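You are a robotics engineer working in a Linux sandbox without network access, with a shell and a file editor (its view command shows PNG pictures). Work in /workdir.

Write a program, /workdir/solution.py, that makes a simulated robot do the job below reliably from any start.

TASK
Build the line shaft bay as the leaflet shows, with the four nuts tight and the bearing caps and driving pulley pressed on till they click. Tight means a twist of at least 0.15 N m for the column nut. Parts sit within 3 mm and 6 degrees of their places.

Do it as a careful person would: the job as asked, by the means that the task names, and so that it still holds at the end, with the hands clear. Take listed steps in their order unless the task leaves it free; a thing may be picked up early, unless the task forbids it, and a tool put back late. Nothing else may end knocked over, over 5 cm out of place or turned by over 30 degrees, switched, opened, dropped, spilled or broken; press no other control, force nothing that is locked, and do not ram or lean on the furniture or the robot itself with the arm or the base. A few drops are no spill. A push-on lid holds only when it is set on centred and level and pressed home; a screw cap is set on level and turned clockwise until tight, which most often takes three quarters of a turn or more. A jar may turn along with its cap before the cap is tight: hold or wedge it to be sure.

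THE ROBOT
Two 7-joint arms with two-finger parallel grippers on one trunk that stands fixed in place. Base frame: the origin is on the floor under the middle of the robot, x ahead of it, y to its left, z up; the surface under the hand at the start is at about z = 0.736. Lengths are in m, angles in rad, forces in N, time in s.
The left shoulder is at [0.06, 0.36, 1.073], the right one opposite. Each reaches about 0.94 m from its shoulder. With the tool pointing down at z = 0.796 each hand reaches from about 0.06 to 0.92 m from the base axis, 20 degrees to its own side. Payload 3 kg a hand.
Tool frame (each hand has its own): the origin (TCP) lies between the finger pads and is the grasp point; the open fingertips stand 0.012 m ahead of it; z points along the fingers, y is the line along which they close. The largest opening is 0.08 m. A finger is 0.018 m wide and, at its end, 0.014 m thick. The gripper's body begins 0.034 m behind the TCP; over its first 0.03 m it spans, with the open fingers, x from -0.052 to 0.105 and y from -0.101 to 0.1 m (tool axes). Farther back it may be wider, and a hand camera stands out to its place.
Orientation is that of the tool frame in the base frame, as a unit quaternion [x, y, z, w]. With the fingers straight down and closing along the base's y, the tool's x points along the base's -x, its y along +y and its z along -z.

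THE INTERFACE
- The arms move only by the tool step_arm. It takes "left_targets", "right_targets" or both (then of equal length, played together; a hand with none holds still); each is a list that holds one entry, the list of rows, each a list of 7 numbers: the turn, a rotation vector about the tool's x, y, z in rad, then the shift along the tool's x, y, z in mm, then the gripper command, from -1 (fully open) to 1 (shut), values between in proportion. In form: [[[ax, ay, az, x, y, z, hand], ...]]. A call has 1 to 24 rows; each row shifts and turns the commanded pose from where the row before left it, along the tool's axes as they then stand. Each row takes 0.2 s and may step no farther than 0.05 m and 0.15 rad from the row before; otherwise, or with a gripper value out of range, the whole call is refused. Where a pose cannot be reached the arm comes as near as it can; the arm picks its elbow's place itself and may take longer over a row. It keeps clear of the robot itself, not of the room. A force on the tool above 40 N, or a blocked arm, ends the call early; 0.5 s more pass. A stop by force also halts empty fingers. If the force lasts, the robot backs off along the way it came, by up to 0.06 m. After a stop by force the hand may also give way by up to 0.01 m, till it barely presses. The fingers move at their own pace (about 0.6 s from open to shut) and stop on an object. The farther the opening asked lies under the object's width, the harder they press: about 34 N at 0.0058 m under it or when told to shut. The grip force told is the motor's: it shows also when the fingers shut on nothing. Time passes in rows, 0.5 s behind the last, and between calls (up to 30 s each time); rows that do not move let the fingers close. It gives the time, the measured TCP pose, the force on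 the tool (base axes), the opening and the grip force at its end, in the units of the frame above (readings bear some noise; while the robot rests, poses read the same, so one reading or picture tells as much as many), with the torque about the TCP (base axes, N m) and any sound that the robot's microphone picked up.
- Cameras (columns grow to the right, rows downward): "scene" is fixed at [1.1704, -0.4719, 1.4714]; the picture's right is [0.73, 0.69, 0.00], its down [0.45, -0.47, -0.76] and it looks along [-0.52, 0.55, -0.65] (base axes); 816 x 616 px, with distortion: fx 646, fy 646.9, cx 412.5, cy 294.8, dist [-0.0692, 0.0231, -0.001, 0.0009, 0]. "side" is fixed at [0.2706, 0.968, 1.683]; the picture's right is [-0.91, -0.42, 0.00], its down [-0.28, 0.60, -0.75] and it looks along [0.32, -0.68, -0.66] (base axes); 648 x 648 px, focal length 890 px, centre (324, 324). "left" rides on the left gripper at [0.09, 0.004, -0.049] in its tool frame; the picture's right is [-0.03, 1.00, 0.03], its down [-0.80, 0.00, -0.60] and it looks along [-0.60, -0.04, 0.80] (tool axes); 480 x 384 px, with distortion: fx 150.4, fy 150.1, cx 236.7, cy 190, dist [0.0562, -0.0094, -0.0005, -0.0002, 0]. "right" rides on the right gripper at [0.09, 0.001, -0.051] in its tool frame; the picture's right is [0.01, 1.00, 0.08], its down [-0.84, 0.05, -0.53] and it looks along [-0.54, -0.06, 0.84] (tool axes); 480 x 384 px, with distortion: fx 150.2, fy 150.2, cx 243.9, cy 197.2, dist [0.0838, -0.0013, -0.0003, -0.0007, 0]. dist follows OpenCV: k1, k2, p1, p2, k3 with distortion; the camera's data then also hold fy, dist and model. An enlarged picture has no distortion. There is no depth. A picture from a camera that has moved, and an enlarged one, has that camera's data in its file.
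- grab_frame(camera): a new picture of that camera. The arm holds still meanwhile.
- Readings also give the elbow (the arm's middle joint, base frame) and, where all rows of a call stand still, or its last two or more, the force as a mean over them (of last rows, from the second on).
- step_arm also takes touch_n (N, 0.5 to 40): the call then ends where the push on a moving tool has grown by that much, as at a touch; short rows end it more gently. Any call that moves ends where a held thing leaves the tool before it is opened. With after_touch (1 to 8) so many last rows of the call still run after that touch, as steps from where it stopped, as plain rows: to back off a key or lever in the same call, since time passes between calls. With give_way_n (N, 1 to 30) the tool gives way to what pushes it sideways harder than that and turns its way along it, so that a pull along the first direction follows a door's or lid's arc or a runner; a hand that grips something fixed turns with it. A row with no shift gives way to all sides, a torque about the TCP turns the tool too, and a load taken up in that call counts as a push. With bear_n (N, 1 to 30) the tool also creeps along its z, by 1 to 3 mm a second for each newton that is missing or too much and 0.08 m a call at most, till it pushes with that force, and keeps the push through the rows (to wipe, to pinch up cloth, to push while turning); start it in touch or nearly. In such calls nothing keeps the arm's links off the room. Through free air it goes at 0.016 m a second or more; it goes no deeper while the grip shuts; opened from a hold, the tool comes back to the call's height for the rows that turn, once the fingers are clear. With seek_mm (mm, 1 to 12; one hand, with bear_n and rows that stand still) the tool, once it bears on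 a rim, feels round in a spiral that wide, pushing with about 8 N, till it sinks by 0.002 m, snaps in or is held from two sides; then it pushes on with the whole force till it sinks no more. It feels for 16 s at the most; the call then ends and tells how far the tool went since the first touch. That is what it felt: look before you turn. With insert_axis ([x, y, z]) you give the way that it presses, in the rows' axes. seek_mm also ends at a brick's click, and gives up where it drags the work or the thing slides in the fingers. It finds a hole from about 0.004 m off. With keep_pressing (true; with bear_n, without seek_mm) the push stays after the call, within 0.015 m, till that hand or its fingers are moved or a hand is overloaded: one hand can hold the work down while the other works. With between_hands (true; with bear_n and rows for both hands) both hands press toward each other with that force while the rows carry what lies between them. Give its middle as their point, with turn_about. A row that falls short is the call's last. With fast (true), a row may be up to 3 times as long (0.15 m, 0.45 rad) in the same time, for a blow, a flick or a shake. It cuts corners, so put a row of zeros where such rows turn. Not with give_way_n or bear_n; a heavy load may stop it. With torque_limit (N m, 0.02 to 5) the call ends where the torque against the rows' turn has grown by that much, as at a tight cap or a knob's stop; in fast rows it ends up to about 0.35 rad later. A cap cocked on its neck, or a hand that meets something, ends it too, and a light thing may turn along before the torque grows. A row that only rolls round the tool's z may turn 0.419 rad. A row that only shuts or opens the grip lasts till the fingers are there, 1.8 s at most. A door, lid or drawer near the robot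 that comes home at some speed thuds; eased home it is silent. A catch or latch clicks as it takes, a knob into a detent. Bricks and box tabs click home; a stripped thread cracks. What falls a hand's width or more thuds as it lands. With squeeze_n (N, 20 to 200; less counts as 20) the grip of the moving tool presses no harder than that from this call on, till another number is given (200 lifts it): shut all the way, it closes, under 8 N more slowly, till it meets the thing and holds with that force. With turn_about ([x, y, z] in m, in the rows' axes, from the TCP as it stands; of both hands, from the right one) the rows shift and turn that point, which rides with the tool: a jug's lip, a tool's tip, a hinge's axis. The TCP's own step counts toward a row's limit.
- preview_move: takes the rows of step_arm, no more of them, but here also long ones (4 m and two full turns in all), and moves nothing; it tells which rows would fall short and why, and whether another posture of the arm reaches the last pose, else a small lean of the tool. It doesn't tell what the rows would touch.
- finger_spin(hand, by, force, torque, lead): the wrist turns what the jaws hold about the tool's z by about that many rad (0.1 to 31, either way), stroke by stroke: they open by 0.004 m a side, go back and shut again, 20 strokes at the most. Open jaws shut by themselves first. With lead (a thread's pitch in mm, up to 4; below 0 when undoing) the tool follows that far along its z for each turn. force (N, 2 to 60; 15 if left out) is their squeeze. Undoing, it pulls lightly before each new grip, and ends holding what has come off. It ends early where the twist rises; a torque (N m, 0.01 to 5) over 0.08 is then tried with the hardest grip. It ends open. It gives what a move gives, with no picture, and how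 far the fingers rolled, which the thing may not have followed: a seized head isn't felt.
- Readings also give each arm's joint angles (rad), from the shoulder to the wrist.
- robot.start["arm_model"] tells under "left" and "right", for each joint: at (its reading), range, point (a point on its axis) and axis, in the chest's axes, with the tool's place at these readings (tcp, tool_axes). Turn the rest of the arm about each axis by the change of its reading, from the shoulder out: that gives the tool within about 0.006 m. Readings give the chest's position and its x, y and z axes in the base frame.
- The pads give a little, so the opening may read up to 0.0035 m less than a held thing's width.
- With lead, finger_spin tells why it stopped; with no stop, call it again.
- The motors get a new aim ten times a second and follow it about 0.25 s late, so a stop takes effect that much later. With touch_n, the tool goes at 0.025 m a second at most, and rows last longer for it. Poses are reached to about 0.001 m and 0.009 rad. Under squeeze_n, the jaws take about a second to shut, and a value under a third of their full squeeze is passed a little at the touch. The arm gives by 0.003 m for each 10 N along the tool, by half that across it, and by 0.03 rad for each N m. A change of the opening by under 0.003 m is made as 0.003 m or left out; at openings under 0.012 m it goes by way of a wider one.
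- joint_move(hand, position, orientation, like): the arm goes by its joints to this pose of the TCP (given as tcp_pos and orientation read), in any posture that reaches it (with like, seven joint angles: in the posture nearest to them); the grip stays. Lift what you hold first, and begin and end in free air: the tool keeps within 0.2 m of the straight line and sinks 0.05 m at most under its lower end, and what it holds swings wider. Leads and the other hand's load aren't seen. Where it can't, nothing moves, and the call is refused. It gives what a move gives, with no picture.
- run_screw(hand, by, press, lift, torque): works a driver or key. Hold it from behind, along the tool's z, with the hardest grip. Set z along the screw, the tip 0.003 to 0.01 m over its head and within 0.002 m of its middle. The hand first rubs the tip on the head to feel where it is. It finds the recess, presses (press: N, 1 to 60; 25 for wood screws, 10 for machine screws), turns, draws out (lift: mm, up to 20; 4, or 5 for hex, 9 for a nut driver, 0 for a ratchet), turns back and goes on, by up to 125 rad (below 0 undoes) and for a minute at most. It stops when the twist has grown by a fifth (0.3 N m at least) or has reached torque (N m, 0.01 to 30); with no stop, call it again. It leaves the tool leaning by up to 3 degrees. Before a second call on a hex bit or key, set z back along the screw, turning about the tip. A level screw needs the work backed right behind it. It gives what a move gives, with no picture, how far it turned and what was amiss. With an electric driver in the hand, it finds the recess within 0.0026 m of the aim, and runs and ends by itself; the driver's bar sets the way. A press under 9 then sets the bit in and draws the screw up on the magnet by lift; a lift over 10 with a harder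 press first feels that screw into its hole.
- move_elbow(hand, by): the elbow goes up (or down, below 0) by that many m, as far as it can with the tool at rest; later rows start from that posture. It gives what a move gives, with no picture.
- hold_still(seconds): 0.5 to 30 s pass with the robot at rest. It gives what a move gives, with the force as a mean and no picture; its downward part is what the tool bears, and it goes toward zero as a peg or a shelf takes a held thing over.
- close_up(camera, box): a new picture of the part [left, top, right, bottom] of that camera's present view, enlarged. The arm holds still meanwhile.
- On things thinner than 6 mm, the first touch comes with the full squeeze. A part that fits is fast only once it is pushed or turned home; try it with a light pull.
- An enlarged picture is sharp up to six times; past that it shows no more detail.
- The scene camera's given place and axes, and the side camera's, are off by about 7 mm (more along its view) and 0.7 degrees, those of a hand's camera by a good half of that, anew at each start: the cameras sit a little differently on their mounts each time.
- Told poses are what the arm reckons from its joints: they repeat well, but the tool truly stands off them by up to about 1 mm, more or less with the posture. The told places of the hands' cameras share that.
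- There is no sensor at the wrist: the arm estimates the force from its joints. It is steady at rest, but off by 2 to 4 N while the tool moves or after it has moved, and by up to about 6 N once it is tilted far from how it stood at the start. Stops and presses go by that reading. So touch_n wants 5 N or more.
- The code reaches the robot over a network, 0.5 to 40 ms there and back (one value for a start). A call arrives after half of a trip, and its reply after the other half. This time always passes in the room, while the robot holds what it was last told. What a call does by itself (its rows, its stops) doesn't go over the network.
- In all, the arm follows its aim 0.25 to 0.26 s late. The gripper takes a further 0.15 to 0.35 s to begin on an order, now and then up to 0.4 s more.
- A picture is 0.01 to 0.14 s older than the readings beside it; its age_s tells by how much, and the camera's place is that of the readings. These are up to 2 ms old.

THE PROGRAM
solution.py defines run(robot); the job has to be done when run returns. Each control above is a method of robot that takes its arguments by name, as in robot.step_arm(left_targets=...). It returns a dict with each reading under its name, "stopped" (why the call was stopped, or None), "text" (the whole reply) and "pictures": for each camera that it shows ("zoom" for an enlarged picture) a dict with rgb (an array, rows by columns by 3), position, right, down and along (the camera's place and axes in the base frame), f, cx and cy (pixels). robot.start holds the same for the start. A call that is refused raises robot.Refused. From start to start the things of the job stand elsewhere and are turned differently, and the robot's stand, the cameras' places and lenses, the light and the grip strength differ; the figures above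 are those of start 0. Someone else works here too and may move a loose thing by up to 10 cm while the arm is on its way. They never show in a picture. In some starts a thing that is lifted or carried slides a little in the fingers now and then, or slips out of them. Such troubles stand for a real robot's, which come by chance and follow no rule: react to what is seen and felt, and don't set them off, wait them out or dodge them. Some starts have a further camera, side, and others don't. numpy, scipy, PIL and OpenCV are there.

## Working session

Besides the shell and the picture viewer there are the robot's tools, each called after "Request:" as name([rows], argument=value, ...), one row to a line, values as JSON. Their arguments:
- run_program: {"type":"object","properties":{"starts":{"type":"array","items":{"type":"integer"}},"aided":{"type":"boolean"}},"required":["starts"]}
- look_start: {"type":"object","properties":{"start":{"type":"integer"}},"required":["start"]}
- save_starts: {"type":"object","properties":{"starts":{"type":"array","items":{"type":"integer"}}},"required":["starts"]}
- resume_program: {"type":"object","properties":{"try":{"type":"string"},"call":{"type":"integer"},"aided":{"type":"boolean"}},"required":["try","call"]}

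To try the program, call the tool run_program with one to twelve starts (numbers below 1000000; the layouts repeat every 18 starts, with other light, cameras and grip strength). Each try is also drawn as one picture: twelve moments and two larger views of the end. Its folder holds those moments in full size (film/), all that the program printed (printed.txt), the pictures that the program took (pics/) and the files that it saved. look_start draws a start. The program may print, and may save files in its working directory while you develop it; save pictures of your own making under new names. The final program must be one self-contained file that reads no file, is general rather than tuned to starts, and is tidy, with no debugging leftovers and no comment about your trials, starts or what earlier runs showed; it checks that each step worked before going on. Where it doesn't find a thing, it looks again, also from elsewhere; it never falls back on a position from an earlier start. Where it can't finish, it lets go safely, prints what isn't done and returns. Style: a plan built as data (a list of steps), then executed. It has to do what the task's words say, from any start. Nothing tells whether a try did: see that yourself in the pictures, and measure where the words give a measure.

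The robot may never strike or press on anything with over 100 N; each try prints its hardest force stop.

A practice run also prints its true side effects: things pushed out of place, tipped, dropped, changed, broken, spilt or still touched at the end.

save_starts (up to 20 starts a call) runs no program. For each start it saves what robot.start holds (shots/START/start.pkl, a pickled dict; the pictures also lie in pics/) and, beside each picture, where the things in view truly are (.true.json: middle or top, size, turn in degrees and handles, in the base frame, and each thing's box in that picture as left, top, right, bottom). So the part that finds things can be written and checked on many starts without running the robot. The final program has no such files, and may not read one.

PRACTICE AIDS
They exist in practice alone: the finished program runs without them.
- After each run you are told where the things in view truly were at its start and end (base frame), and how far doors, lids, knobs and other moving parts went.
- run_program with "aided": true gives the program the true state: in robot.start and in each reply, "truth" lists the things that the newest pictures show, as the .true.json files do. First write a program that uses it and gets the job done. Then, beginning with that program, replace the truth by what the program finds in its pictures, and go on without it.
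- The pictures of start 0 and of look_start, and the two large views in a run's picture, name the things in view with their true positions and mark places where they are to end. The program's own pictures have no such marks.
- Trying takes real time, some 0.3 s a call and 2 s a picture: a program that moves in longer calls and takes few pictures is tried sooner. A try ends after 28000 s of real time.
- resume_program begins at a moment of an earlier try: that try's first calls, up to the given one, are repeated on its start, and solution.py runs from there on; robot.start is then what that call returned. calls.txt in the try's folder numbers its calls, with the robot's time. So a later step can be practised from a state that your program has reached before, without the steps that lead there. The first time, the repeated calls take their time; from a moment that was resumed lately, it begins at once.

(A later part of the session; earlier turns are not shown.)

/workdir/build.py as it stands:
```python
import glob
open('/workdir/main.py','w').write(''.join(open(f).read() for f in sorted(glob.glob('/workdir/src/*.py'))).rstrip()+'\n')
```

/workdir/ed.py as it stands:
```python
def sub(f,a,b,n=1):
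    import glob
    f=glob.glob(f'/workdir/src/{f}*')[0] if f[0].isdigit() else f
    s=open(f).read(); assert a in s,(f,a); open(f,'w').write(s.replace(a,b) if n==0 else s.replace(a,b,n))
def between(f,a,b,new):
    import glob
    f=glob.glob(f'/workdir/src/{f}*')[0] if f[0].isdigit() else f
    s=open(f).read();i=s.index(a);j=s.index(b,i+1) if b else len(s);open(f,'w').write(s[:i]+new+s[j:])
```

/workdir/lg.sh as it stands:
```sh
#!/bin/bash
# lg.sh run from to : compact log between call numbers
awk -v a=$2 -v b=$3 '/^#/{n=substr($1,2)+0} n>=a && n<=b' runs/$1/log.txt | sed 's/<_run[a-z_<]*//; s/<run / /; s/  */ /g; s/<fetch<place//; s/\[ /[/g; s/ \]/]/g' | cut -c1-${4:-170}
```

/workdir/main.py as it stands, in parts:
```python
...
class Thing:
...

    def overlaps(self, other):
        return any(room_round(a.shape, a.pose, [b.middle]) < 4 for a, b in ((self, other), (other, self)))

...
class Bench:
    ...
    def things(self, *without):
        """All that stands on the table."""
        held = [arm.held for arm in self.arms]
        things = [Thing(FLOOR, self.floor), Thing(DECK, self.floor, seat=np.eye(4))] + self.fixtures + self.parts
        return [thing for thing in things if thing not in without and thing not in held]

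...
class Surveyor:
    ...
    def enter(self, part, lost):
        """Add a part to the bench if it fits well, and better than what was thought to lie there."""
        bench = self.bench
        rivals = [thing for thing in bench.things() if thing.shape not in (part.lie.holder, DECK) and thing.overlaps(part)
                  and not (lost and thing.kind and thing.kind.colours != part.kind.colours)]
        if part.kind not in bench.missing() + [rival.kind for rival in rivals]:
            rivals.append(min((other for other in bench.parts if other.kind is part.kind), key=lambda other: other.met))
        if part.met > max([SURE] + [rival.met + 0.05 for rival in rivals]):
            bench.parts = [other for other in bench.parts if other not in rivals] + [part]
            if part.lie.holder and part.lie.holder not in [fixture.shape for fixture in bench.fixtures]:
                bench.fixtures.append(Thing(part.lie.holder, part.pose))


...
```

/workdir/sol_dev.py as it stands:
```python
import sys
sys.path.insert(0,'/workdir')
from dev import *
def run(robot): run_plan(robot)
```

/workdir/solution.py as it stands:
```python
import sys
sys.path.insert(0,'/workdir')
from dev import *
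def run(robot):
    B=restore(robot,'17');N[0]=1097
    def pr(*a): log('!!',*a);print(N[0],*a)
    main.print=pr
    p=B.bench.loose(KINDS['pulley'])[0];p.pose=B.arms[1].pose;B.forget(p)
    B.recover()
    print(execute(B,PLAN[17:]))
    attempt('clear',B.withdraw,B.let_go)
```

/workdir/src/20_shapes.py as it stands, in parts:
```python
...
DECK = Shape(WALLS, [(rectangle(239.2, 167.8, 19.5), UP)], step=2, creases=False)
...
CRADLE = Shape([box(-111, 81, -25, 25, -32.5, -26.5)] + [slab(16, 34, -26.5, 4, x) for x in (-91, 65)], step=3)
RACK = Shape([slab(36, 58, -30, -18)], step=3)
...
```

```bash
cd /workdir && ./lg.sh 053_start132 1097 1135 170 | grep -v "^ fit.*identify" | grep -v "hold [rl]" | cut -c1-185; grep -c TAKE runs/053_start132/log.txt
```

```text
#1098 t1687 step r let_go<recover p[762. -184.1 990.6] F[-1.9 -0.5 -2.6] M0.28 g47.5/0 
#1099 t1688 step r go<travel<stands p[763.1 -183.5 1043.4] F[-0.7 0.5 -0.3] M0.19 g47.5/0 J[-0.1 0.7 0.6 1.3 -0.3 1.3 -1.2]
#1100 t1692 step r go<travel<stands p[839.8 -170.1 1044.1] F[0.5 -0.7 -0.9] M0.06 g47.5/0 J[0.1 0.8 0.2 0.9 -0.2 1.2 0.3]
#1101 t1693 step r stands<find_parts<recover p[839.8 -170.2 1044.] F[0.5 -0.8 -0.2] M0.04 g79.4/0 
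#1105 t1700 step r identify<identify<examine p[839.4 -260.6 1044.3] F[-2.1 0.7 -0.2] M0.15 g79.4/0 
#1108 t1702 step r identify<identify<examine p[838.8 -169.7 1044.5] F[-1.1 -0.1 -0.7] M0.11 g79.4/0 
 ID [750. -183.] pul0:0.54 pul1:0.55 pul2:0.29 pul2:0.35 pul2:0.46 pul2:0.83 pul2:0.85 pul2:0.30 => 
#1111 t1710 step r identify<identify<examine p[838.9 -259.6 1044.] F[0.2 0.3 -1.4] M0.09 g79.4/0 
#1114 t1712 step r identify<identify<examine p[839.1 -171.3 1044.4] F[-0.6 -1. -1.] M0.19 g79.4/0 
 ID [757. -183.] pul0:0.50 pul1:0.54 pul2:0.29 pul2:0.32 pul2:0.46 pul2:0.83 pul2:0.84 pul2:0.44 => 0.28 0.30 0.24 0.26 0.78 0.79 0.79 0.31 
#1117 t1724 step r identify<identify<examine p[839.2 -260.3 1044.5] F[-0.1 0.1 -0.9] M0.17 g79.4/0 
#1120 t1726 step r identify<identify<examine p[838.6 -170.6 1044.7] F[-1.7 -1.9 -0.2] M0.26 g79.4/0 
 ID [772. -182.] pul0:0.56 pul0:0.56 pul1:0.55 pul1:0.56 pul2:0.33 pul2:0.38 pul2:0.48 pul2:0.81 pul2:0.82 pul2:0.45 pul2:0.47 pul2:0.36 pul2:0.48 pul2:0.54 pul2:0.46 => 
#1123 t1740 step r identify<identify<examine p[838.2 -259.1 1044.2] F[0.1 0.7 0.2] M0.02 g79.4/0 
#1126 t1742 step r identify<identify<examine p[839.1 -170.7 1045.4] F[-0.2 -1.2 -1.2] M0.16 g79.4/0 
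 ID [757. -183.] pul0:0.56 pul0:0.53 pul1:0.53 pul1:0.53 pul2:0.32 pul2:0.38 pul2:0.49 pul2:0.54 pul2:0.85 pul2:0.47 pul2:0.44 pul2:0.37 pul2:0.42 pul2:0.57 pul2:0.41 => 
#1127 t1745 step r go<travel<stands p[820.1 -279.7 1044.7] F[0. -0.5 -1.5] M0.11 g79.4/0 J[-0.1 0.7 0.3 1.1 -0.2 1.2 0.2]
#1131 t1752 step r identify<identify<examine p[819.6 -190.1 1045.2] F[-1.5 -0.1 -0.9] M0.08 g79.4/0 
#1134 t1754 step r identify<identify<examine p[820.4 -278.8 1044.6] F[0. 0.3 -1.] M0.10 g79.4/0 
 ID [753. -226.] pul0:0.30 pul1:0.31 pul2:0.25 pul2:0.29 pul2:0.28 pul2:0.77 pul2:0.37 pul2:0.47 => 0.23 0.23 0.21 0.24 0.24 0.80 0.80 0.28 
0
```

```bash
cd /workdir && sed -n 1,46p src/20_shapes.py; cat > e_.py <<'E'
from ed import *
sub('60',"""        rivals = [thing for thing in bench.things() if thing.shape not in (part.lie.holder, DECK) and thing.overlaps(part)
                  and not (lost and thing.kind and thing.kind.colours != part.kind.colours)]
""","""        rivals = [thing for thing in bench.things() if thing.shape not in (part.lie.holder, DECK) and thing.overlaps(part)
                  and (thing.passes_for(part.kind) or not lost)]
""")
sub('50',"""    def overlaps(self, other):""","""    def passes_for(self, kind):
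        \"\"\"Whether it shows the colour of this kind of part.\"\"\"
        if self.kind:
            return self.kind.colours == kind.colours
        return self.shape not in (CRADLE, RACK) or "warm" in kind.colours

    def overlaps(self, other):""")
E
python3 e_.py && python3 build.py
```

```text
UP = np.array([0.0, 0.0, 1.0])
ALONG = np.array([1.0, 0.0, 0.0])
SIDES = (-1, 1)

# Places in the bay floor's frame: x runs along the shaft towards the pulley, y away from the robot.
FRAME_X, STUD_Y = 75.0, 55.0
DECK_Z, CAPITAL_Z, GIRDER_TOP_Z, SHAFT_Z, CHEEK_Z = 20.0, 124.6, 141.0, 157.6, 163.5
SHAFT_X, PULLEY_X = 12.7, 96.0
SHAFT_SEAT = shift(SHAFT_X, 0, SHAFT_Z)
SOCKETS = [(x * FRAME_X, y * STUD_Y) for y in (1, -1) for x in SIDES]


def socket_walls(x, y):
    wall = np.array([(u, v, z) for u in (-17.6, 17.6)
                     for v, z in ((14.4, 20), (17.6, 20), (14.4, 29.2), (17.6, 29.2), (16.6, 30.5))])
    return [apply(level(x, y, 0, yaw), wall) for yaw in (0, 90, 180, 270)]


WALLS = [wall for socket in SOCKETS for wall in socket_walls(*socket)]
RIVETS = [(circle(2.5, side * 13, 0, y)[::6] + 8 * UP, side * ALONG) for side in SIDES for y in range(-63, 64, 14)]
FLOOR = Shape([slab(249.4, 175.4, 0, 19.2)], step=3)
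DECK = Shape(WALLS, [(rectangle(239.2, 167.8, 19.5), UP)], step=2, creases=False)
COLUMN = Shape([slab(27.9, 27.9, 0, 13.6), turned((24, 13), (24, 16.6), (16, 20.5)), turned((16.9, 15), (14.8, 101)),
                turned((14, 90), (22, 99.9)), slab(23.7, 23.7, 99.8, 104.1), turned((5.8, 103), (5.8, 132), (3.6, 133.6))])
STUD = Shape([turned((5.8, 122), (5.8, 132), (3.6, 133.6))], step=0.7)
GIRDER = Shape([slab(23.7, 145.8, 0, 16), slab(23.5, 38.8, 16, 22.6)],
               [(circle(7.9, 8 + 8 * face, y=end * STUD_Y), face * UP) for face in SIDES for end in SIDES] + RIVETS, step=2)
NUT = Shape([rod(24, 4.4, 15.6), rod(18, 0.3, 4.4)],
            [(circle(23, 16), UP), (circle(6.7, 15.6), UP), (circle(17.6, 0), -UP), (circle(6.7, 0.3), -UP)], creases=False)
BEARING = Shape([slab(16, 32, 0, 10.5)]
                + [np.vstack([box(-8, 8, side * 5.5, side * 16, 10.5, 19.5), box(-8, 8, side * 7.3, side * 16, 21, 21.8)])
                   for side in SIDES]
                + [turned((4, 21.8), (4, 27.8), (2, 29.3), y=side * 11.2) for side in SIDES], step=1.2)
CAP = Shape([slab(15.8, 32.9, 0, 11.7), turned((11, 15.8), (11, 21.8), (8, 23.3), (3, 24))],
            [(circle(5.1, 11.7, y=side * 11.2), UP) for side in SIDES], step=1.2)
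SHAFT = Shape([turned((8, -105), (9.9, -103.9), (9.9, 103.9), (8, 105), axis=0)]
              + [rod(17.8, x, x + 4, axis=0) for x in (-77.7, 48.3, 82.7)]
              + [rod(*size, axis=0) for size in ((41.7, -60.3, -49.1), (34, -49.1, -38.1), (25.8, -38.1, -27.6),
                                                 (31.9, 5.5, 33.1))], step=2)
PULLEY = Shape([rod(51.9, -8.7, 8.7, axis=0)],
               [(circle(diameter, side * 8.7, axis=0), side * ALONG) for diameter in (46.1, 19.3) for side in SIDES],
               step=2)
CRADLE = Shape([box(-111, 81, -25, 25, -32.5, -26.5)] + [slab(16, 34, -26.5, 4, x) for x in (-91, 65)], step=3)
RACK = Shape([slab(36, 58, -30, -18)], step=3)
BUILT_BAY = Shape([slab(184, 156, 20, 165), box(-97, 122, -22, 22, 145, 190)], step=4)
LEAFLET_LEAN = turn(x=60)
```

Request:
resume_program(try="052_start132", call=1097)

```text
start 132: the program ran to its end; ended at 1930 s after 152 calls; force stops 0; side effects: none; picture: runs/054_start132/film.png
truly, at the start (base frame, m): bay floor middle [0.751, -0.05, 0.759], turned -85.0 degrees; bay column middle [0.83, 0.154, 0.811], turned -123.0 degrees; bay column middle [0.881, 0.275, 0.811], turned -138.0 degrees; bay column middle [0.913, -0.196, 0.811], turned -66.0 degrees; bay column middle [0.831, -0.217, 0.811], turned -70.0 degrees; bay girder middle [0.703, 0.312, 0.756], turned -85.0 degrees; shaft bearing middle [0.69, 0.176, 0.759], turned -89.0 degrees; bay girder middle [0.735, 0.447, 0.756], turned -69.0 degrees; shaft bearing middle [0.825, 0.197, 0.759], turned -94.0 degrees; line shaft middle [0.746, -0.325, 0.777], turned 165.0 degrees; column nut middle [0.558, 0.013, 0.752], turned -113.0 degrees; column nut middle [0.567, 0.086, 0.752], turned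 -84.0 degrees; column nut middle [0.566, -0.05, 0.752], turned -54.0 degrees; column nut middle [0.584, -0.159, 0.752], turned -92.0 degrees; bearing cap middle [0.725, 0.251, 0.756], turned -88.0 degrees; bearing cap middle [0.564, 0.227, 0.756], turned -99.0 degrees
truly, at the end (base frame, m): bay floor middle [0.751, -0.05, 0.759], turned -85.0 degrees; bay column middle [0.798, 0.03, 0.831], turned -85.0 degrees; bay column middle [0.689, 0.019, 0.831], turned -176.0 degrees; bay column middle [0.703, -0.13, 0.831], turned 4.0 degrees; bay column middle [0.812, -0.12, 0.831], turned -86.0 degrees; bay girder middle [0.745, 0.024, 0.881], turned -84.0 degrees; shaft bearing middle [0.744, 0.023, 0.9], turned -84.0 degrees; bay girder middle [0.758, -0.125, 0.881], turned 96.0 degrees; shaft bearing middle [0.759, -0.126, 0.9], turned -84.0 degrees; line shaft middle [0.753, -0.065, 0.902], turned -175.0 degrees; column nut middle [0.689, 0.019, 0.893], turned -143.0 degrees; column nut middle [0.798, 0.03, 0.893], turned -100.0 degrees; column nut middle [0.703, -0.13, 0.893], turned -86.0 degrees; column nut middle [0.812, -0.12, 0.893], turned -137.0 degrees; bearing cap middle [0.744, 0.023, 0.92], turned -84.0 degrees; bearing cap middle [0.759, -0.126, 0.92], turned -85.0 degrees
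1159 driving pulley: the pulley slipped out of the fingers
[]
```

```bash
cd /workdir; grep -E "TAKE|ID |!!|heard" runs/054_start132/log.txt | sed 's/  */ /g' | cut -c1-200
```

```text
 ID [ 758. -183.] pul0:0.53 pul1:0.53 pul2:0.32 pul2:0.34 pul2:0.46 pul2:0.82 pul2:0.84 pul2:0.48 => ADDED
 ID [ 754. -184.] pul0:0.50 pul1:0.51 pul2:0.47 pul2:0.54 pul2:0.58 pul2:0.50 pul2:0.54 pul2:0.32 => 
 TAKE pulley 2 right w53 cost31 PINCH [ 770. -217. 779.] yaw72 tilt20 roll-65 bend[29. 18.] slack104 -> [ 588. -180. 779.] yaw42 tilt20 roll-26 bend[-4. 9.] slack291
 ID [ 555. -182.] pul0:0.29 pul1:0.23 pul2:0.44 pul2:0.72 pul2:0.53 pul2:0.46 pul2:0.33 pul2:0.30 => 0.19 0.20 0.42 0.58 0.60 0.34 0.13 0.25 ADDED
 ID [ 554. -183.] pul0:0.24 pul1:0.25 pul2:0.41 pul2:0.46 pul2:0.64 pul2:0.42 pul2:0.36 pul2:0.30 => 
 TAKE pulley 2 right w52 cost77 [ 569. -192. 766.] yaw-73 tilt26 roll82 bend[24. 25.] slack246 -> [ 764. -191. 903.] yaw95 tilt52 roll-95 bend[31. 52.] slack87
#1159 t1806 step r go<travel<sight_end p[ 567. -193.2 982. ] F[ 0.3 0.6 -1.1] M0.23 g22.7/0 J[-0.6 0.1 0.8 2.3 0.7 0.9 1.1] | heard: thud | stopped in row 5 (right hand): the held thing left the tool;
!! driving pulley: the pulley slipped out of the fingers
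 ID [ 551. -207.] pul0:0.23 pul1:0.24 pul2:0.76 pul2:0.65 pul2:0.47 pul2:0.41 pul2:0.44 pul2:0.40 => ADDED
 ID [ 558. -190.] pul0:0.24 pul1:0.25 pul2:0.76 pul2:0.63 pul2:0.56 pul2:0.57 pul2:0.44 pul2:0.35 => 
 TAKE pulley 2 right w52 cost81 [ 556. -189. 761.] yaw80 tilt38 roll-49 bend[46. 28.] slack190 -> [ 764. -191. 903.] yaw95 tilt52 roll-95 bend[31. 52.] slack87
#1238 t1912 step l squeeze<push_home<press_on p[744.6 46. 910.7] F[-6. 17. 3.4] M-0.04 g0.0/28 heard: snap | R p[ 764.2 -184.4 906.7] F[ 0.8 -19.4 -2. ] g12.1
```

```bash
cd /workdir && cp sol_dev.py solution.py && cp -r src old/src_055
```

```text
(no output)
```

Request:
run_program(starts=[142,143,144,145,146,147,148,149,150,151,152,153])

```text
start 142: the program ran to its end; ended at 1373 s after 972 calls; force stops 0; side effects: none; picture: runs/055_start142/film.png
truly, at the start (base frame, m): bay floor middle [0.719, -0.096, 0.764], turned -93.0 degrees; bay column middle [0.861, 0.118, 0.816], turned -135.0 degrees; bay column middle [0.857, 0.185, 0.816], turned -134.0 degrees; bay column middle [0.759, -0.298, 0.816], turned -106.0 degrees; bay column middle [0.891, -0.348, 0.816], turned -110.0 degrees; bay girder middle [0.767, 0.234, 0.76], turned -86.0 degrees; shaft bearing middle [0.695, 0.097, 0.763], turned -72.0 degrees; bay girder middle [0.768, 0.341, 0.76], turned -116.0 degrees; shaft bearing middle [0.573, 0.078, 0.763], turned 75.0 degrees; line shaft middle [0.699, -0.441, 0.781], turned 141.0 degrees; column nut middle [0.562, -0.069, 0.757], turned -131.0 degrees; column nut middle [0.564, 0.018, 0.757], turned -59.0 degrees; column nut middle [0.646, -0.253, 0.757], turned -109.0 degrees; column nut middle [0.586, -0.253, 0.757], turned -110.0 degrees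; bearing cap middle [0.632, 0.088, 0.761], turned -82.0 degrees; bearing cap middle [0.679, 0.185, 0.761], turned 113.0 degrees
truly, at the end (base frame, m): bay floor middle [0.719, -0.096, 0.764], turned -93.0 degrees; bay column middle [0.661, -0.169, 0.836], turned 176.0 degrees; bay column middle [0.668, -0.019, 0.836], turned 176.0 degrees; bay column middle [0.778, -0.024, 0.836], turned -4.0 degrees; bay column middle [0.77, -0.174, 0.836], turned -94.0 degrees; bay girder middle [0.723, -0.022, 0.885], turned -92.0 degrees; shaft bearing middle [0.724, -0.022, 0.904], turned -93.0 degrees; bay girder middle [0.716, -0.172, 0.885], turned 88.0 degrees; shaft bearing middle [0.717, -0.171, 0.904], turned 88.0 degrees; line shaft middle [0.719, -0.11, 0.906], turned 177.0 degrees; column nut middle [0.778, -0.024, 0.898], turned -150.0 degrees; column nut middle [0.668, -0.019, 0.898], turned -63.0 degrees; column nut middle [0.77, -0.174, 0.898], turned 172.0 degrees; column nut middle [0.661, -0.169, 0.898], turned -130.0 degrees; bearing cap middle [0.724, -0.022, 0.924], turned -93.0 degrees; bearing cap middle [0.717, -0.171, 0.924], turned 88.0 degrees
calls 972 real 2385

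start 143: the program ran to its end; ended at 1947 s after 1268 calls; force stops 0; side effects: none; picture: runs/055_start143/film.png
truly, at the start (base frame, m): bay floor middle [0.717, -0.168, 0.752], turned -90.0 degrees; bay column middle [0.808, 0.046, 0.804], turned -91.0 degrees; bay column middle [0.899, -0.025, 0.804], turned -82.0 degrees; bay column middle [0.826, -0.387, 0.804], turned -102.0 degrees; bay column middle [0.887, -0.434, 0.804], turned -69.0 degrees; bay girder middle [0.736, 0.17, 0.748], turned -88.0 degrees; shaft bearing middle [0.747, 0.105, 0.752], turned -126.0 degrees; bay girder middle [0.763, 0.224, 0.748], turned -95.0 degrees; shaft bearing middle [0.565, 0.068, 0.752], turned -71.0 degrees; line shaft middle [0.697, -0.425, 0.77], turned -178.0 degrees; column nut middle [0.584, -0.15, 0.745], turned -63.0 degrees; column nut middle [0.555, -0.027, 0.745], turned -67.0 degrees; column nut middle [0.559, -0.213, 0.745], turned -122.0 degrees; column nut middle [0.527, -0.246, 0.745], turned -74.0 degrees; bearing cap middle [0.696, 0.043, 0.749], turned -72.0 degrees; bearing cap middle [0.625, 0.074, 0.749], turned -123.0 degrees
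truly, at the end (base frame, m): bay floor middle [0.717, -0.168, 0.752], turned -90.0 degrees; bay column middle [0.663, -0.093, 0.824], turned 178.0 degrees; bay column middle [0.662, -0.243, 0.824], turned -2.0 degrees; bay column middle [0.772, -0.093, 0.824], turned -92.0 degrees; bay column middle [0.771, -0.243, 0.824], turned -91.0 degrees; bay girder middle [0.718, -0.093, 0.873], turned -89.0 degrees; shaft bearing middle [0.717, -0.243, 0.893], turned -90.0 degrees; bay girder middle [0.717, -0.243, 0.873], turned -89.0 degrees; shaft bearing middle [0.719, -0.093, 0.893], turned -89.0 degrees; line shaft middle [0.718, -0.181, 0.895], turned 179.0 degrees; column nut middle [0.772, -0.093, 0.886], turned -117.0 degrees; column nut middle [0.662, -0.243, 0.886], turned -55.0 degrees; column nut middle [0.771, -0.243, 0.886], turned -145.0 degrees; column nut middle [0.663, -0.093, 0.886], turned -83.0 degrees; bearing cap middle [0.717, -0.243, 0.913], turned -89.0 degrees; bearing cap middle [0.719, -0.093, 0.913], turned -90.0 degrees
337 right girder: the girder is not where it was
588 near left nut: the nut slipped out of the fingers
607 near left nut: the nut is not where it was
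637 near left nut: the nut is not where it was
845 near right nut: the nut slipped out of the fingers
calls 1268 real 3122

start 144: the program ran to its end; ended at 1567 s after 980 calls; force stops 0; side effects: none; picture: runs/055_start144/film.png
truly, at the start (base frame, m): bay floor middle [0.762, 0.062, 0.751], turned -100.0 degrees; bay column middle [0.836, 0.271, 0.803], turned -100.0 degrees; bay column middle [0.782, 0.262, 0.803], turned -70.0 degrees; bay column middle [0.881, -0.091, 0.803], turned -92.0 degrees; bay column middle [0.948, -0.145, 0.803], turned -110.0 degrees; bay girder middle [0.559, 0.366, 0.747], turned -62.0 degrees; shaft bearing middle [0.718, 0.281, 0.75], turned -74.0 degrees; bay girder middle [0.73, 0.429, 0.747], turned -83.0 degrees; shaft bearing middle [0.789, 0.357, 0.75], turned -91.0 degrees; line shaft middle [0.778, -0.219, 0.769], turned 177.0 degrees; column nut middle [0.624, 0.053, 0.744], turned -99.0 degrees; column nut middle [0.56, 0.06, 0.744], turned -108.0 degrees; column nut middle [0.619, -0.016, 0.744], turned -107.0 degrees; column nut middle [0.692, -0.099, 0.744], turned -88.0 degrees; bearing cap middle [0.623, 0.279, 0.748], turned -67.0 degrees; bearing cap middle [0.564, 0.32, 0.748], turned -56.0 degrees
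truly, at the end (base frame, m): bay floor middle [0.762, 0.062, 0.751], turned -100.0 degrees; bay column middle [0.803, -0.022, 0.823], turned -102.0 degrees; bay column middle [0.83, 0.126, 0.823], turned -11.0 degrees; bay column middle [0.722, 0.146, 0.823], turned -12.0 degrees; bay column middle [0.695, -0.002, 0.823], turned -12.0 degrees; bay girder middle [0.748, -0.012, 0.872], turned 80.0 degrees; shaft bearing middle [0.777, 0.136, 0.891], turned -100.0 degrees; bay girder middle [0.777, 0.135, 0.872], turned -100.0 degrees; shaft bearing middle [0.748, -0.013, 0.891], turned -100.0 degrees; line shaft middle [0.76, 0.05, 0.894], turned -11.0 degrees; column nut middle [0.83, 0.126, 0.885], turned -111.0 degrees; column nut middle [0.722, 0.146, 0.885], turned -124.0 degrees; column nut middle [0.803, -0.022, 0.885], turned -135.0 degrees; column nut middle [0.695, -0.002, 0.885], turned -179.0 degrees; bearing cap middle [0.777, 0.136, 0.911], turned -99.0 degrees; bearing cap middle [0.748, -0.013, 0.911], turned -100.0 degrees
calls 980 real 2609

start 145: the program ran to its end; ended at 1899 s after 1273 calls; force stops 0; side effects: none; picture: runs/055_start145/film.png
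truly, at the start (base frame, m): bay floor middle [0.807, -0.135, 0.753], turned -106.0 degrees; bay column middle [0.818, 0.034, 0.805], turned -53.0 degrees; bay column middle [0.893, 0.085, 0.805], turned -89.0 degrees; bay column middle [0.788, -0.302, 0.805], turned -71.0 degrees; bay column middle [0.892, -0.383, 0.805], turned -109.0 degrees; bay girder middle [0.77, 0.233, 0.749], turned -99.0 degrees; shaft bearing middle [0.571, 0.089, 0.753], turned 80.0 degrees; bay girder middle [0.778, 0.319, 0.749], turned -111.0 degrees; shaft bearing middle [0.719, 0.115, 0.753], turned 52.0 degrees; line shaft middle [0.711, -0.425, 0.771], turned 172.0 degrees; column nut middle [0.633, -0.122, 0.746], turned -104.0 degrees; column nut middle [0.673, -0.032, 0.746], turned -66.0 degrees; column nut middle [0.561, -0.047, 0.746], turned -101.0 degrees; column nut middle [0.612, -0.239, 0.746], turned -118.0 degrees; bearing cap middle [0.661, 0.098, 0.75], turned -80.0 degrees; bearing cap middle [0.806, 0.148, 0.75], turned -94.0 degrees
truly, at the end (base frame, m): bay floor middle [0.807, -0.135, 0.753], turned -106.0 degrees; bay column middle [0.881, -0.078, 0.825], turned -107.0 degrees; bay column middle [0.733, -0.192, 0.825], turned -108.0 degrees; bay column middle [0.838, -0.222, 0.825], turned -17.0 degrees; bay column middle [0.775, -0.048, 0.825], turned -18.0 degrees; bay girder middle [0.829, -0.063, 0.874], turned 75.0 degrees; shaft bearing middle [0.786, -0.208, 0.894], turned 73.0 degrees; bay girder middle [0.786, -0.208, 0.874], turned 74.0 degrees; shaft bearing middle [0.829, -0.063, 0.894], turned 74.0 degrees; line shaft middle [0.803, -0.148, 0.896], turned 163.0 degrees; column nut middle [0.838, -0.222, 0.887], turned -128.0 degrees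; column nut middle [0.881, -0.078, 0.887], turned -3.0 degrees; column nut middle [0.775, -0.048, 0.887], turned -119.0 degrees; column nut middle [0.733, -0.192, 0.887], turned -122.0 degrees; bearing cap middle [0.829, -0.063, 0.914], turned -105.0 degrees; bearing cap middle [0.786, -0.208, 0.914], turned 73.0 degrees
263 left girder: the girder slipped out of the fingers
796 right bearing: the bearing slipped out of the fingers
943 right cap: the cap is not where it was
1088 driving pulley: the pulley slipped out of the fingers
calls 1273 real 3297

start 146: the program ran to its end; ended at 1710 s after 1124 calls; force stops 0; side effects: none; picture: runs/055_start146/film.png
truly, at the start (base frame, m): bay floor middle [0.79, 0.14, 0.751], turned -73.0 degrees; bay column middle [0.73, 0.358, 0.803], turned -37.0 degrees; bay column middle [0.842, 0.407, 0.803], turned -58.0 degrees; bay column middle [0.882, 0.002, 0.803], turned -105.0 degrees; bay column middle [0.93, -0.096, 0.803], turned -65.0 degrees; bay girder middle [0.602, 0.428, 0.747], turned -97.0 degrees; shaft bearing middle [0.663, 0.36, 0.751], turned -80.0 degrees; bay girder middle [0.586, 0.562, 0.747], turned -77.0 degrees; shaft bearing middle [0.513, 0.34, 0.751], turned 85.0 degrees; line shaft middle [0.826, -0.127, 0.769], turned -175.0 degrees; column nut middle [0.624, 0.146, 0.744], turned -66.0 degrees; column nut middle [0.622, 0.235, 0.744], turned -77.0 degrees; column nut middle [0.614, 0.01, 0.744], turned -94.0 degrees; column nut middle [0.682, 0.033, 0.744], turned -36.0 degrees; bearing cap middle [0.588, 0.345, 0.748], turned -65.0 degrees; bearing cap middle [0.713, 0.457, 0.748], turned 138.0 degrees
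truly, at the end (base frame, m): bay floor middle [0.79, 0.14, 0.751], turned -73.0 degrees; bay column middle [0.82, 0.228, 0.823], turned -73.0 degrees; bay column middle [0.865, 0.085, 0.823], turned -73.0 degrees; bay column middle [0.716, 0.195, 0.823], turned -74.0 degrees; bay column middle [0.761, 0.052, 0.823], turned 16.0 degrees; bay girder middle [0.768, 0.212, 0.872], turned -71.0 degrees; shaft bearing middle [0.768, 0.212, 0.892], turned -71.0 degrees; bay girder middle [0.813, 0.068, 0.872], turned -72.0 degrees; shaft bearing middle [0.814, 0.068, 0.892], turned 108.0 degrees; line shaft middle [0.794, 0.127, 0.894], turned 18.0 degrees; column nut middle [0.716, 0.195, 0.885], turned -95.0 degrees; column nut middle [0.82, 0.228, 0.885], turned -91.0 degrees; column nut middle [0.761, 0.052, 0.885], turned -108.0 degrees; column nut middle [0.865, 0.085, 0.885], turned -49.0 degrees; bearing cap middle [0.768, 0.212, 0.912], turned -72.0 degrees; bearing cap middle [0.814, 0.068, 0.912], turned 108.0 degrees
177 far right column: the column slipped out of the fingers
264 far right column: the column slipped out of the fingers
838 right bearing: the fingers missed the bearing
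1015 driving pulley: the pulley slipped out of the fingers
calls 1124 real 2850

start 147: the program ran to its end; ended at 1616 s after 1111 calls; force stops 0; side effects: none; picture: runs/055_start147/film.png
truly, at the start (base frame, m): bay floor middle [0.779, -0.114, 0.763], turned -100.0 degrees; bay column middle [0.85, 0.066, 0.815], turned -90.0 degrees; bay column middle [0.869, 0.137, 0.815], turned -67.0 degrees; bay column middle [0.88, -0.298, 0.815], turned -139.0 degrees; bay column middle [0.826, -0.414, 0.815], turned -102.0 degrees; bay girder middle [0.693, 0.229, 0.76], turned -93.0 degrees; shaft bearing middle [0.737, 0.087, 0.763], turned -67.0 degrees; bay girder middle [0.761, 0.369, 0.76], turned -91.0 degrees; shaft bearing middle [0.643, 0.08, 0.763], turned -63.0 degrees; line shaft middle [0.728, -0.445, 0.781], turned -162.0 degrees; column nut middle [0.589, -0.085, 0.756], turned -92.0 degrees; column nut middle [0.635, 0.028, 0.756], turned -124.0 degrees; column nut middle [0.619, -0.146, 0.756], turned -97.0 degrees; column nut middle [0.602, -0.267, 0.756], turned -87.0 degrees; bearing cap middle [0.799, 0.134, 0.76], turned -74.0 degrees; bearing cap middle [0.631, 0.136, 0.76], turned -95.0 degrees
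truly, at the end (base frame, m): bay floor middle [0.779, -0.114, 0.763], turned -100.0 degrees; bay column middle [0.738, -0.031, 0.835], turned -101.0 degrees; bay column middle [0.712, -0.178, 0.835], turned -102.0 degrees; bay column middle [0.846, -0.049, 0.835], turned 169.0 degrees; bay column middle [0.82, -0.197, 0.835], turned -101.0 degrees; bay girder middle [0.791, -0.04, 0.885], turned 81.0 degrees; shaft bearing middle [0.767, -0.188, 0.904], turned 80.0 degrees; bay girder middle [0.767, -0.188, 0.885], turned 81.0 degrees; shaft bearing middle [0.792, -0.04, 0.904], turned -99.0 degrees; line shaft middle [0.777, -0.127, 0.906], turned 170.0 degrees; column nut middle [0.738, -0.031, 0.897], turned -103.0 degrees; column nut middle [0.846, -0.049, 0.897], turned -150.0 degrees; column nut middle [0.82, -0.197, 0.897], turned -109.0 degrees; column nut middle [0.712, -0.178, 0.897], turned -99.0 degrees; bearing cap middle [0.767, -0.188, 0.924], turned 80.0 degrees; bearing cap middle [0.792, -0.04, 0.924], turned -100.0 degrees
calls 1111 real 2907

start 148: the program ran to its end; ended at 1762 s after 1132 calls; force stops 0; side effects: none; picture: runs/055_start148/film.png
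truly, at the start (base frame, m): bay floor middle [0.784, 0.012, 0.761], turned -76.0 degrees; bay column middle [0.858, 0.271, 0.813], turned -77.0 degrees; bay column middle [0.88, 0.359, 0.813], turned -48.0 degrees; bay column middle [0.853, -0.134, 0.813], turned -65.0 degrees; bay column middle [0.958, -0.219, 0.813], turned -68.0 degrees; bay girder middle [0.663, 0.397, 0.758], turned -47.0 degrees; shaft bearing middle [0.779, 0.269, 0.761], turned -87.0 degrees; bay girder middle [0.617, 0.471, 0.758], turned -62.0 degrees; shaft bearing middle [0.773, 0.216, 0.761], turned -94.0 degrees; line shaft middle [0.76, -0.291, 0.779], turned -162.0 degrees; column nut middle [0.639, 0.055, 0.754], turned -74.0 degrees; column nut middle [0.576, 0.111, 0.754], turned -61.0 degrees; column nut middle [0.625, -0.019, 0.754], turned -67.0 degrees; column nut middle [0.661, -0.063, 0.754], turned -41.0 degrees; bearing cap middle [0.585, 0.237, 0.758], turned -57.0 degrees; bearing cap middle [0.69, 0.188, 0.758], turned -67.0 degrees
truly, at the end (base frame, m): bay floor middle [0.784, 0.012, 0.761], turned -76.0 degrees; bay column middle [0.819, 0.098, 0.833], turned -77.0 degrees; bay column middle [0.713, 0.071, 0.833], turned -77.0 degrees; bay column middle [0.856, -0.047, 0.833], turned -76.0 degrees; bay column middle [0.75, -0.074, 0.833], turned -77.0 degrees; bay girder middle [0.766, 0.084, 0.883], turned -75.0 degrees; shaft bearing middle [0.804, -0.06, 0.902], turned -75.0 degrees; bay girder middle [0.804, -0.061, 0.883], turned 105.0 degrees; shaft bearing middle [0.766, 0.084, 0.902], turned -75.0 degrees; line shaft middle [0.788, -0.001, 0.904], turned -165.0 degrees; column nut middle [0.819, 0.098, 0.895], turned -107.0 degrees; column nut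 middle [0.713, 0.071, 0.895], turned -79.0 degrees; column nut middle [0.75, -0.074, 0.895], turned -85.0 degrees; column nut middle [0.856, -0.047, 0.895], turned -70.0 degrees; bearing cap middle [0.804, -0.06, 0.922], turned -74.0 degrees; bearing cap middle [0.766, 0.084, 0.922], turned -75.0 degrees
calls 1132 real 2993

start 149: the program ran to its end; ended at 1739 s after 1189 calls; force stops 0; side effects: none; picture: runs/055_start149/film.png
truly, at the start (base frame, m): bay floor middle [0.769, -0.215, 0.764], turned -97.0 degrees; bay column middle [0.75, -0.044, 0.816], turned -109.0 degrees; bay column middle [0.84, 0.028, 0.816], turned -116.0 degrees; bay column middle [0.817, -0.412, 0.816], turned -117.0 degrees; bay column middle [0.775, -0.447, 0.816], turned -74.0 degrees; bay girder middle [0.759, 0.156, 0.76], turned -99.0 degrees; shaft bearing middle [0.647, -0.002, 0.764], turned -93.0 degrees; bay girder middle [0.769, 0.224, 0.76], turned -99.0 degrees; shaft bearing middle [0.798, 0.1, 0.764], turned -89.0 degrees; line shaft middle [0.66, -0.471, 0.782], turned 177.0 degrees; column nut middle [0.559, -0.12, 0.757], turned -131.0 degrees; column nut middle [0.641, -0.112, 0.757], turned -116.0 degrees; column nut middle [0.635, -0.205, 0.757], turned -150.0 degrees; column nut middle [0.53, -0.169, 0.757], turned -80.0 degrees; bearing cap middle [0.629, 0.082, 0.761], turned -77.0 degrees; bearing cap middle [0.715, 0.01, 0.761], turned -103.0 degrees
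truly, at the end (base frame, m): bay floor middle [0.769, -0.215, 0.764], turned -97.0 degrees; bay column middle [0.833, -0.147, 0.836], turned 172.0 degrees; bay column middle [0.706, -0.282, 0.836], turned -99.0 degrees; bay column middle [0.724, -0.134, 0.836], turned -8.0 degrees; bay column middle [0.815, -0.296, 0.836], turned -99.0 degrees; bay girder middle [0.779, -0.141, 0.885], turned 83.0 degrees; shaft bearing middle [0.779, -0.141, 0.905], turned -97.0 degrees; bay girder middle [0.761, -0.29, 0.885], turned 84.0 degrees; shaft bearing middle [0.761, -0.29, 0.905], turned 83.0 degrees; line shaft middle [0.768, -0.228, 0.907], turned 173.0 degrees; column nut middle [0.724, -0.134, 0.898], turned -156.0 degrees; column nut middle [0.833, -0.147, 0.898], turned -126.0 degrees; column nut middle [0.815, -0.296, 0.898], turned -146.0 degrees; column nut middle [0.706, -0.282, 0.898], turned -121.0 degrees; bearing cap middle [0.761, -0.29, 0.924], turned -97.0 degrees; bearing cap middle [0.779, -0.141, 0.924], turned -97.0 degrees
517 far right nut: the nut slipped out of the fingers
761 left bearing: the bearing slipped out of the fingers
784 left bearing: the bearing slipped out of the fingers
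861 right bearing: the bearing slipped out of the fingers
calls 1189 real 2922

start 150: the program ran to its end; ended at 1564 s after 1065 calls; force stops 0; side effects: none; picture: runs/055_start150/film.png
truly, at the start (base frame, m): bay floor middle [0.751, -0.05, 0.759], turned -85.0 degrees; bay column middle [0.83, 0.154, 0.811], turned -123.0 degrees; bay column middle [0.881, 0.275, 0.811], turned -138.0 degrees; bay column middle [0.913, -0.196, 0.811], turned -66.0 degrees; bay column middle [0.831, -0.217, 0.811], turned -70.0 degrees; bay girder middle [0.703, 0.312, 0.756], turned -85.0 degrees; shaft bearing middle [0.69, 0.176, 0.759], turned -89.0 degrees; bay girder middle [0.735, 0.447, 0.756], turned -69.0 degrees; shaft bearing middle [0.825, 0.197, 0.759], turned -94.0 degrees; line shaft middle [0.746, -0.325, 0.777], turned 165.0 degrees; column nut middle [0.558, 0.013, 0.752], turned -113.0 degrees; column nut middle [0.567, 0.086, 0.752], turned -84.0 degrees; column nut middle [0.566, -0.05, 0.752], turned -54.0 degrees; column nut middle [0.584, -0.159, 0.752], turned -92.0 degrees; bearing cap middle [0.725, 0.251, 0.756], turned -88.0 degrees; bearing cap middle [0.564, 0.227, 0.756], turned -99.0 degrees
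truly, at the end (base frame, m): bay floor middle [0.751, -0.05, 0.759], turned -85.0 degrees; bay column middle [0.798, 0.029, 0.831], turned -85.0 degrees; bay column middle [0.689, 0.019, 0.831], turned -176.0 degrees; bay column middle [0.703, -0.13, 0.831], turned 4.0 degrees; bay column middle [0.812, -0.12, 0.831], turned -86.0 degrees; bay girder middle [0.744, 0.024, 0.881], turned -84.0 degrees; shaft bearing middle [0.744, 0.024, 0.9], turned -84.0 degrees; bay girder middle [0.759, -0.125, 0.881], turned 96.0 degrees; shaft bearing middle [0.758, -0.125, 0.9], turned -84.0 degrees; line shaft middle [0.752, -0.064, 0.902], turned -175.0 degrees; column nut middle [0.689, 0.019, 0.893], turned -144.0 degrees; column nut middle [0.798, 0.029, 0.893], turned -98.0 degrees; column nut middle [0.703, -0.13, 0.893], turned -85.0 degrees; column nut middle [0.812, -0.12, 0.893], turned -138.0 degrees; bearing cap middle [0.744, 0.024, 0.92], turned -85.0 degrees; bearing cap middle [0.758, -0.125, 0.92], turned -84.0 degrees
calls 1065 real 2695

start 151: the program ran to its end; ended at 1484 s after 1064 calls; force stops 0; side effects: none; picture: runs/055_start151/film.png
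truly, at the start (base frame, m): bay floor middle [0.733, -0.265, 0.749], turned -114.0 degrees; bay column middle [0.842, -0.059, 0.801], turned -87.0 degrees; bay column middle [0.91, 0.048, 0.801], turned -74.0 degrees; bay column middle [0.798, -0.475, 0.801], turned -92.0 degrees; bay column middle [0.868, -0.503, 0.801], turned -84.0 degrees; bay girder middle [0.785, 0.088, 0.746], turned -101.0 degrees; shaft bearing middle [0.697, -0.046, 0.749], turned -129.0 degrees; bay girder middle [0.875, 0.215, 0.746], turned -96.0 degrees; shaft bearing middle [0.762, -0.022, 0.749], turned -113.0 degrees; line shaft middle [0.629, -0.583, 0.767], turned 155.0 degrees; column nut middle [0.567, -0.143, 0.742], turned -116.0 degrees; column nut middle [0.588, -0.089, 0.742], turned -92.0 degrees; column nut middle [0.551, -0.186, 0.742], turned -119.0 degrees; column nut middle [0.578, -0.282, 0.742], turned -75.0 degrees; bearing cap middle [0.724, 0.042, 0.746], turned -81.0 degrees; bearing cap middle [0.662, 0.014, 0.746], turned -74.0 degrees
truly, at the end (base frame, m): bay floor middle [0.733, -0.265, 0.749], turned -114.0 degrees; bay column middle [0.713, -0.174, 0.821], turned -25.0 degrees; bay column middle [0.653, -0.312, 0.821], turned -115.0 degrees; bay column middle [0.814, -0.218, 0.821], turned -24.0 degrees; bay column middle [0.754, -0.355, 0.821], turned -115.0 degrees; bay girder middle [0.764, -0.196, 0.871], turned 68.0 degrees; shaft bearing middle [0.763, -0.196, 0.89], turned -113.0 degrees; bay girder middle [0.704, -0.334, 0.871], turned 67.0 degrees; shaft bearing middle [0.703, -0.334, 0.89], turned -112.0 degrees; line shaft middle [0.728, -0.277, 0.892], turned 157.0 degrees; column nut middle [0.814, -0.218, 0.883], turned -145.0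 degrees; column nut middle [0.713, -0.174, 0.883], turned -121.0 degrees; column nut middle [0.653, -0.312, 0.883], turned -163.0 degrees; column nut middle [0.754, -0.355, 0.883], turned -59.0 degrees; bearing cap middle [0.703, -0.334, 0.91], turned -113.0 degrees; bearing cap middle [0.763, -0.196, 0.91], turned -113.0 degrees
calls 1064 real 2661

start 152: the program ran to its end; ended at 5049 s after 3231 calls; force stops 0; side effects: none; picture: runs/055_start152/film.png
truly, at the start (base frame, m): bay floor middle [0.774, 0.131, 0.757], turned -81.0 degrees; bay column middle [0.741, 0.316, 0.809], turned -87.0 degrees; bay column middle [0.757, 0.387, 0.809], turned -57.0 degrees; bay column middle [0.889, -0.038, 0.809], turned -114.0 degrees; bay column middle [0.883, -0.124, 0.809], turned -109.0 degrees; bay girder middle [0.547, 0.427, 0.753], turned -76.0 degrees; shaft bearing middle [0.67, 0.347, 0.757], turned -76.0 degrees; bay girder middle [0.514, 0.522, 0.753], turned -67.0 degrees; shaft bearing middle [0.559, 0.159, 0.757], turned 95.0 degrees; line shaft middle [0.809, -0.161, 0.775], turned -176.0 degrees; column nut middle [0.643, 0.125, 0.75], turned -68.0 degrees; column nut middle [0.599, 0.216, 0.75], turned -97.0 degrees; column nut middle [0.606, 0.072, 0.75], turned -76.0 degrees; column nut middle [0.586, -0.023, 0.75], turned -47.0 degrees; bearing cap middle [0.708, 0.458, 0.754], turned 66.0 degrees; bearing cap middle [0.596, 0.393, 0.754], turned -61.0 degrees
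truly, at the end (base frame, m): bay floor middle [0.774, 0.131, 0.757], turned -81.0 degrees; bay column middle [0.839, 0.065, 0.829], turned -82.0 degrees; bay column middle [0.817, 0.214, 0.829], turned 7.0 degrees; bay column middle [0.731, 0.049, 0.829], turned -81.0 degrees; bay column middle [0.708, 0.197, 0.829], turned -81.0 degrees; bay girder middle [0.764, 0.205, 0.878], turned -81.0 degrees; shaft bearing middle [0.67, 0.347, 0.757], turned -76.0 degrees; bay girder middle [0.785, 0.057, 0.878], turned -80.0 degrees; shaft bearing middle [0.559, 0.159, 0.757], turned 95.0 degrees; line shaft middle [0.809, -0.161, 0.775], turned -176.0 degrees; column nut middle [0.643, 0.125, 0.75], turned -68.0 degrees; column nut middle [0.817, 0.214, 0.891], turned -129.0 degrees; column nut middle [0.839, 0.065, 0.891], turned -104.0 degrees; column nut middle [0.586, -0.023, 0.75], turned -47.0 degrees; bearing cap middle [0.708, 0.458, 0.754], turned 66.0 degrees; bearing cap middle [0.596, 0.393, 0.754], turned -61.0 degrees
484 far right nut: the nut is not on its stud
767 far right nut: a nut is not to be seen
1065 far right nut: a nut is not to be seen
1380 far right nut: a nut is not to be seen
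1698 far right nut: a nut is not to be seen
2002 far right nut: a nut is not to be seen
2319 far right nut: a nut is not to be seen
2641 far right nut: a nut is not to be seen
2929 far right nut: a nut is not to be seen
3229 far right nut: a nut is not to be seen
3229 FAILED 9
calls 3231 real 5559

start 153: the program ran to its end; ended at 1669 s after 1137 calls; force stops 0; side effects: none; picture: runs/055_start153/film.png
truly, at the start (base frame, m): bay floor middle [0.738, -0.06, 0.748], turned -80.0 degrees; bay column middle [0.819, 0.11, 0.799], turned -87.0 degrees; bay column middle [0.807, 0.188, 0.799], turned -65.0 degrees; bay column middle [0.798, -0.269, 0.799], turned -58.0 degrees; bay column middle [0.92, -0.358, 0.799], turned -84.0 degrees; bay girder middle [0.74, 0.282, 0.744], turned -102.0 degrees; shaft bearing middle [0.737, 0.154, 0.747], turned 68.0 degrees; bay girder middle [0.771, 0.384, 0.744], turned -79.0 degrees; shaft bearing middle [0.702, 0.244, 0.747], turned -101.0 degrees; line shaft middle [0.703, -0.391, 0.765], turned -171.0 degrees; column nut middle [0.594, -0.001, 0.741], turned -86.0 degrees; column nut middle [0.593, 0.049, 0.741], turned -94.0 degrees; column nut middle [0.628, -0.22, 0.741], turned -67.0 degrees; column nut middle [0.562, -0.188, 0.741], turned -66.0 degrees; bearing cap middle [0.691, 0.113, 0.744], turned 79.0 degrees; bearing cap middle [0.624, 0.085, 0.744], turned -127.0 degrees
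truly, at the end (base frame, m): bay floor middle [0.738, -0.06, 0.748], turned -80.0 degrees; bay column middle [0.671, 0.004, 0.819], turned -82.0 degrees; bay column middle [0.779, 0.023, 0.819], turned -81.0 degrees; bay column middle [0.805, -0.125, 0.819], turned -81.0 degrees; bay column middle [0.697, -0.143, 0.819], turned -82.0 degrees; bay girder middle [0.726, 0.013, 0.869], turned -80.0 degrees; shaft bearing middle [0.727, 0.013, 0.888], turned 100.0 degrees; bay girder middle [0.751, -0.135, 0.869], turned 100.0 degrees; shaft bearing middle [0.752, -0.135, 0.888], turned 100.0 degrees; line shaft middle [0.741, -0.072, 0.89], turned -170.0 degrees; column nut middle [0.697, -0.144, 0.881], turned -110.0 degrees; column nut middle [0.779, 0.023, 0.881], turned -132.0 degrees; column nut middle [0.805, -0.125, 0.881], turned 14.0 degrees; column nut middle [0.671, 0.004, 0.881], turned -78.0 degrees; bearing cap middle [0.727, 0.013, 0.908], turned 100.0 degrees; bearing cap middle [0.752, -0.135, 0.908], turned -80.0 degrees
143 making room: the nut slipped out of the fingers
326 left girder: the girder is not where it was
876 left cap: the cap slipped out of the fingers
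calls 1137 real 2824
```

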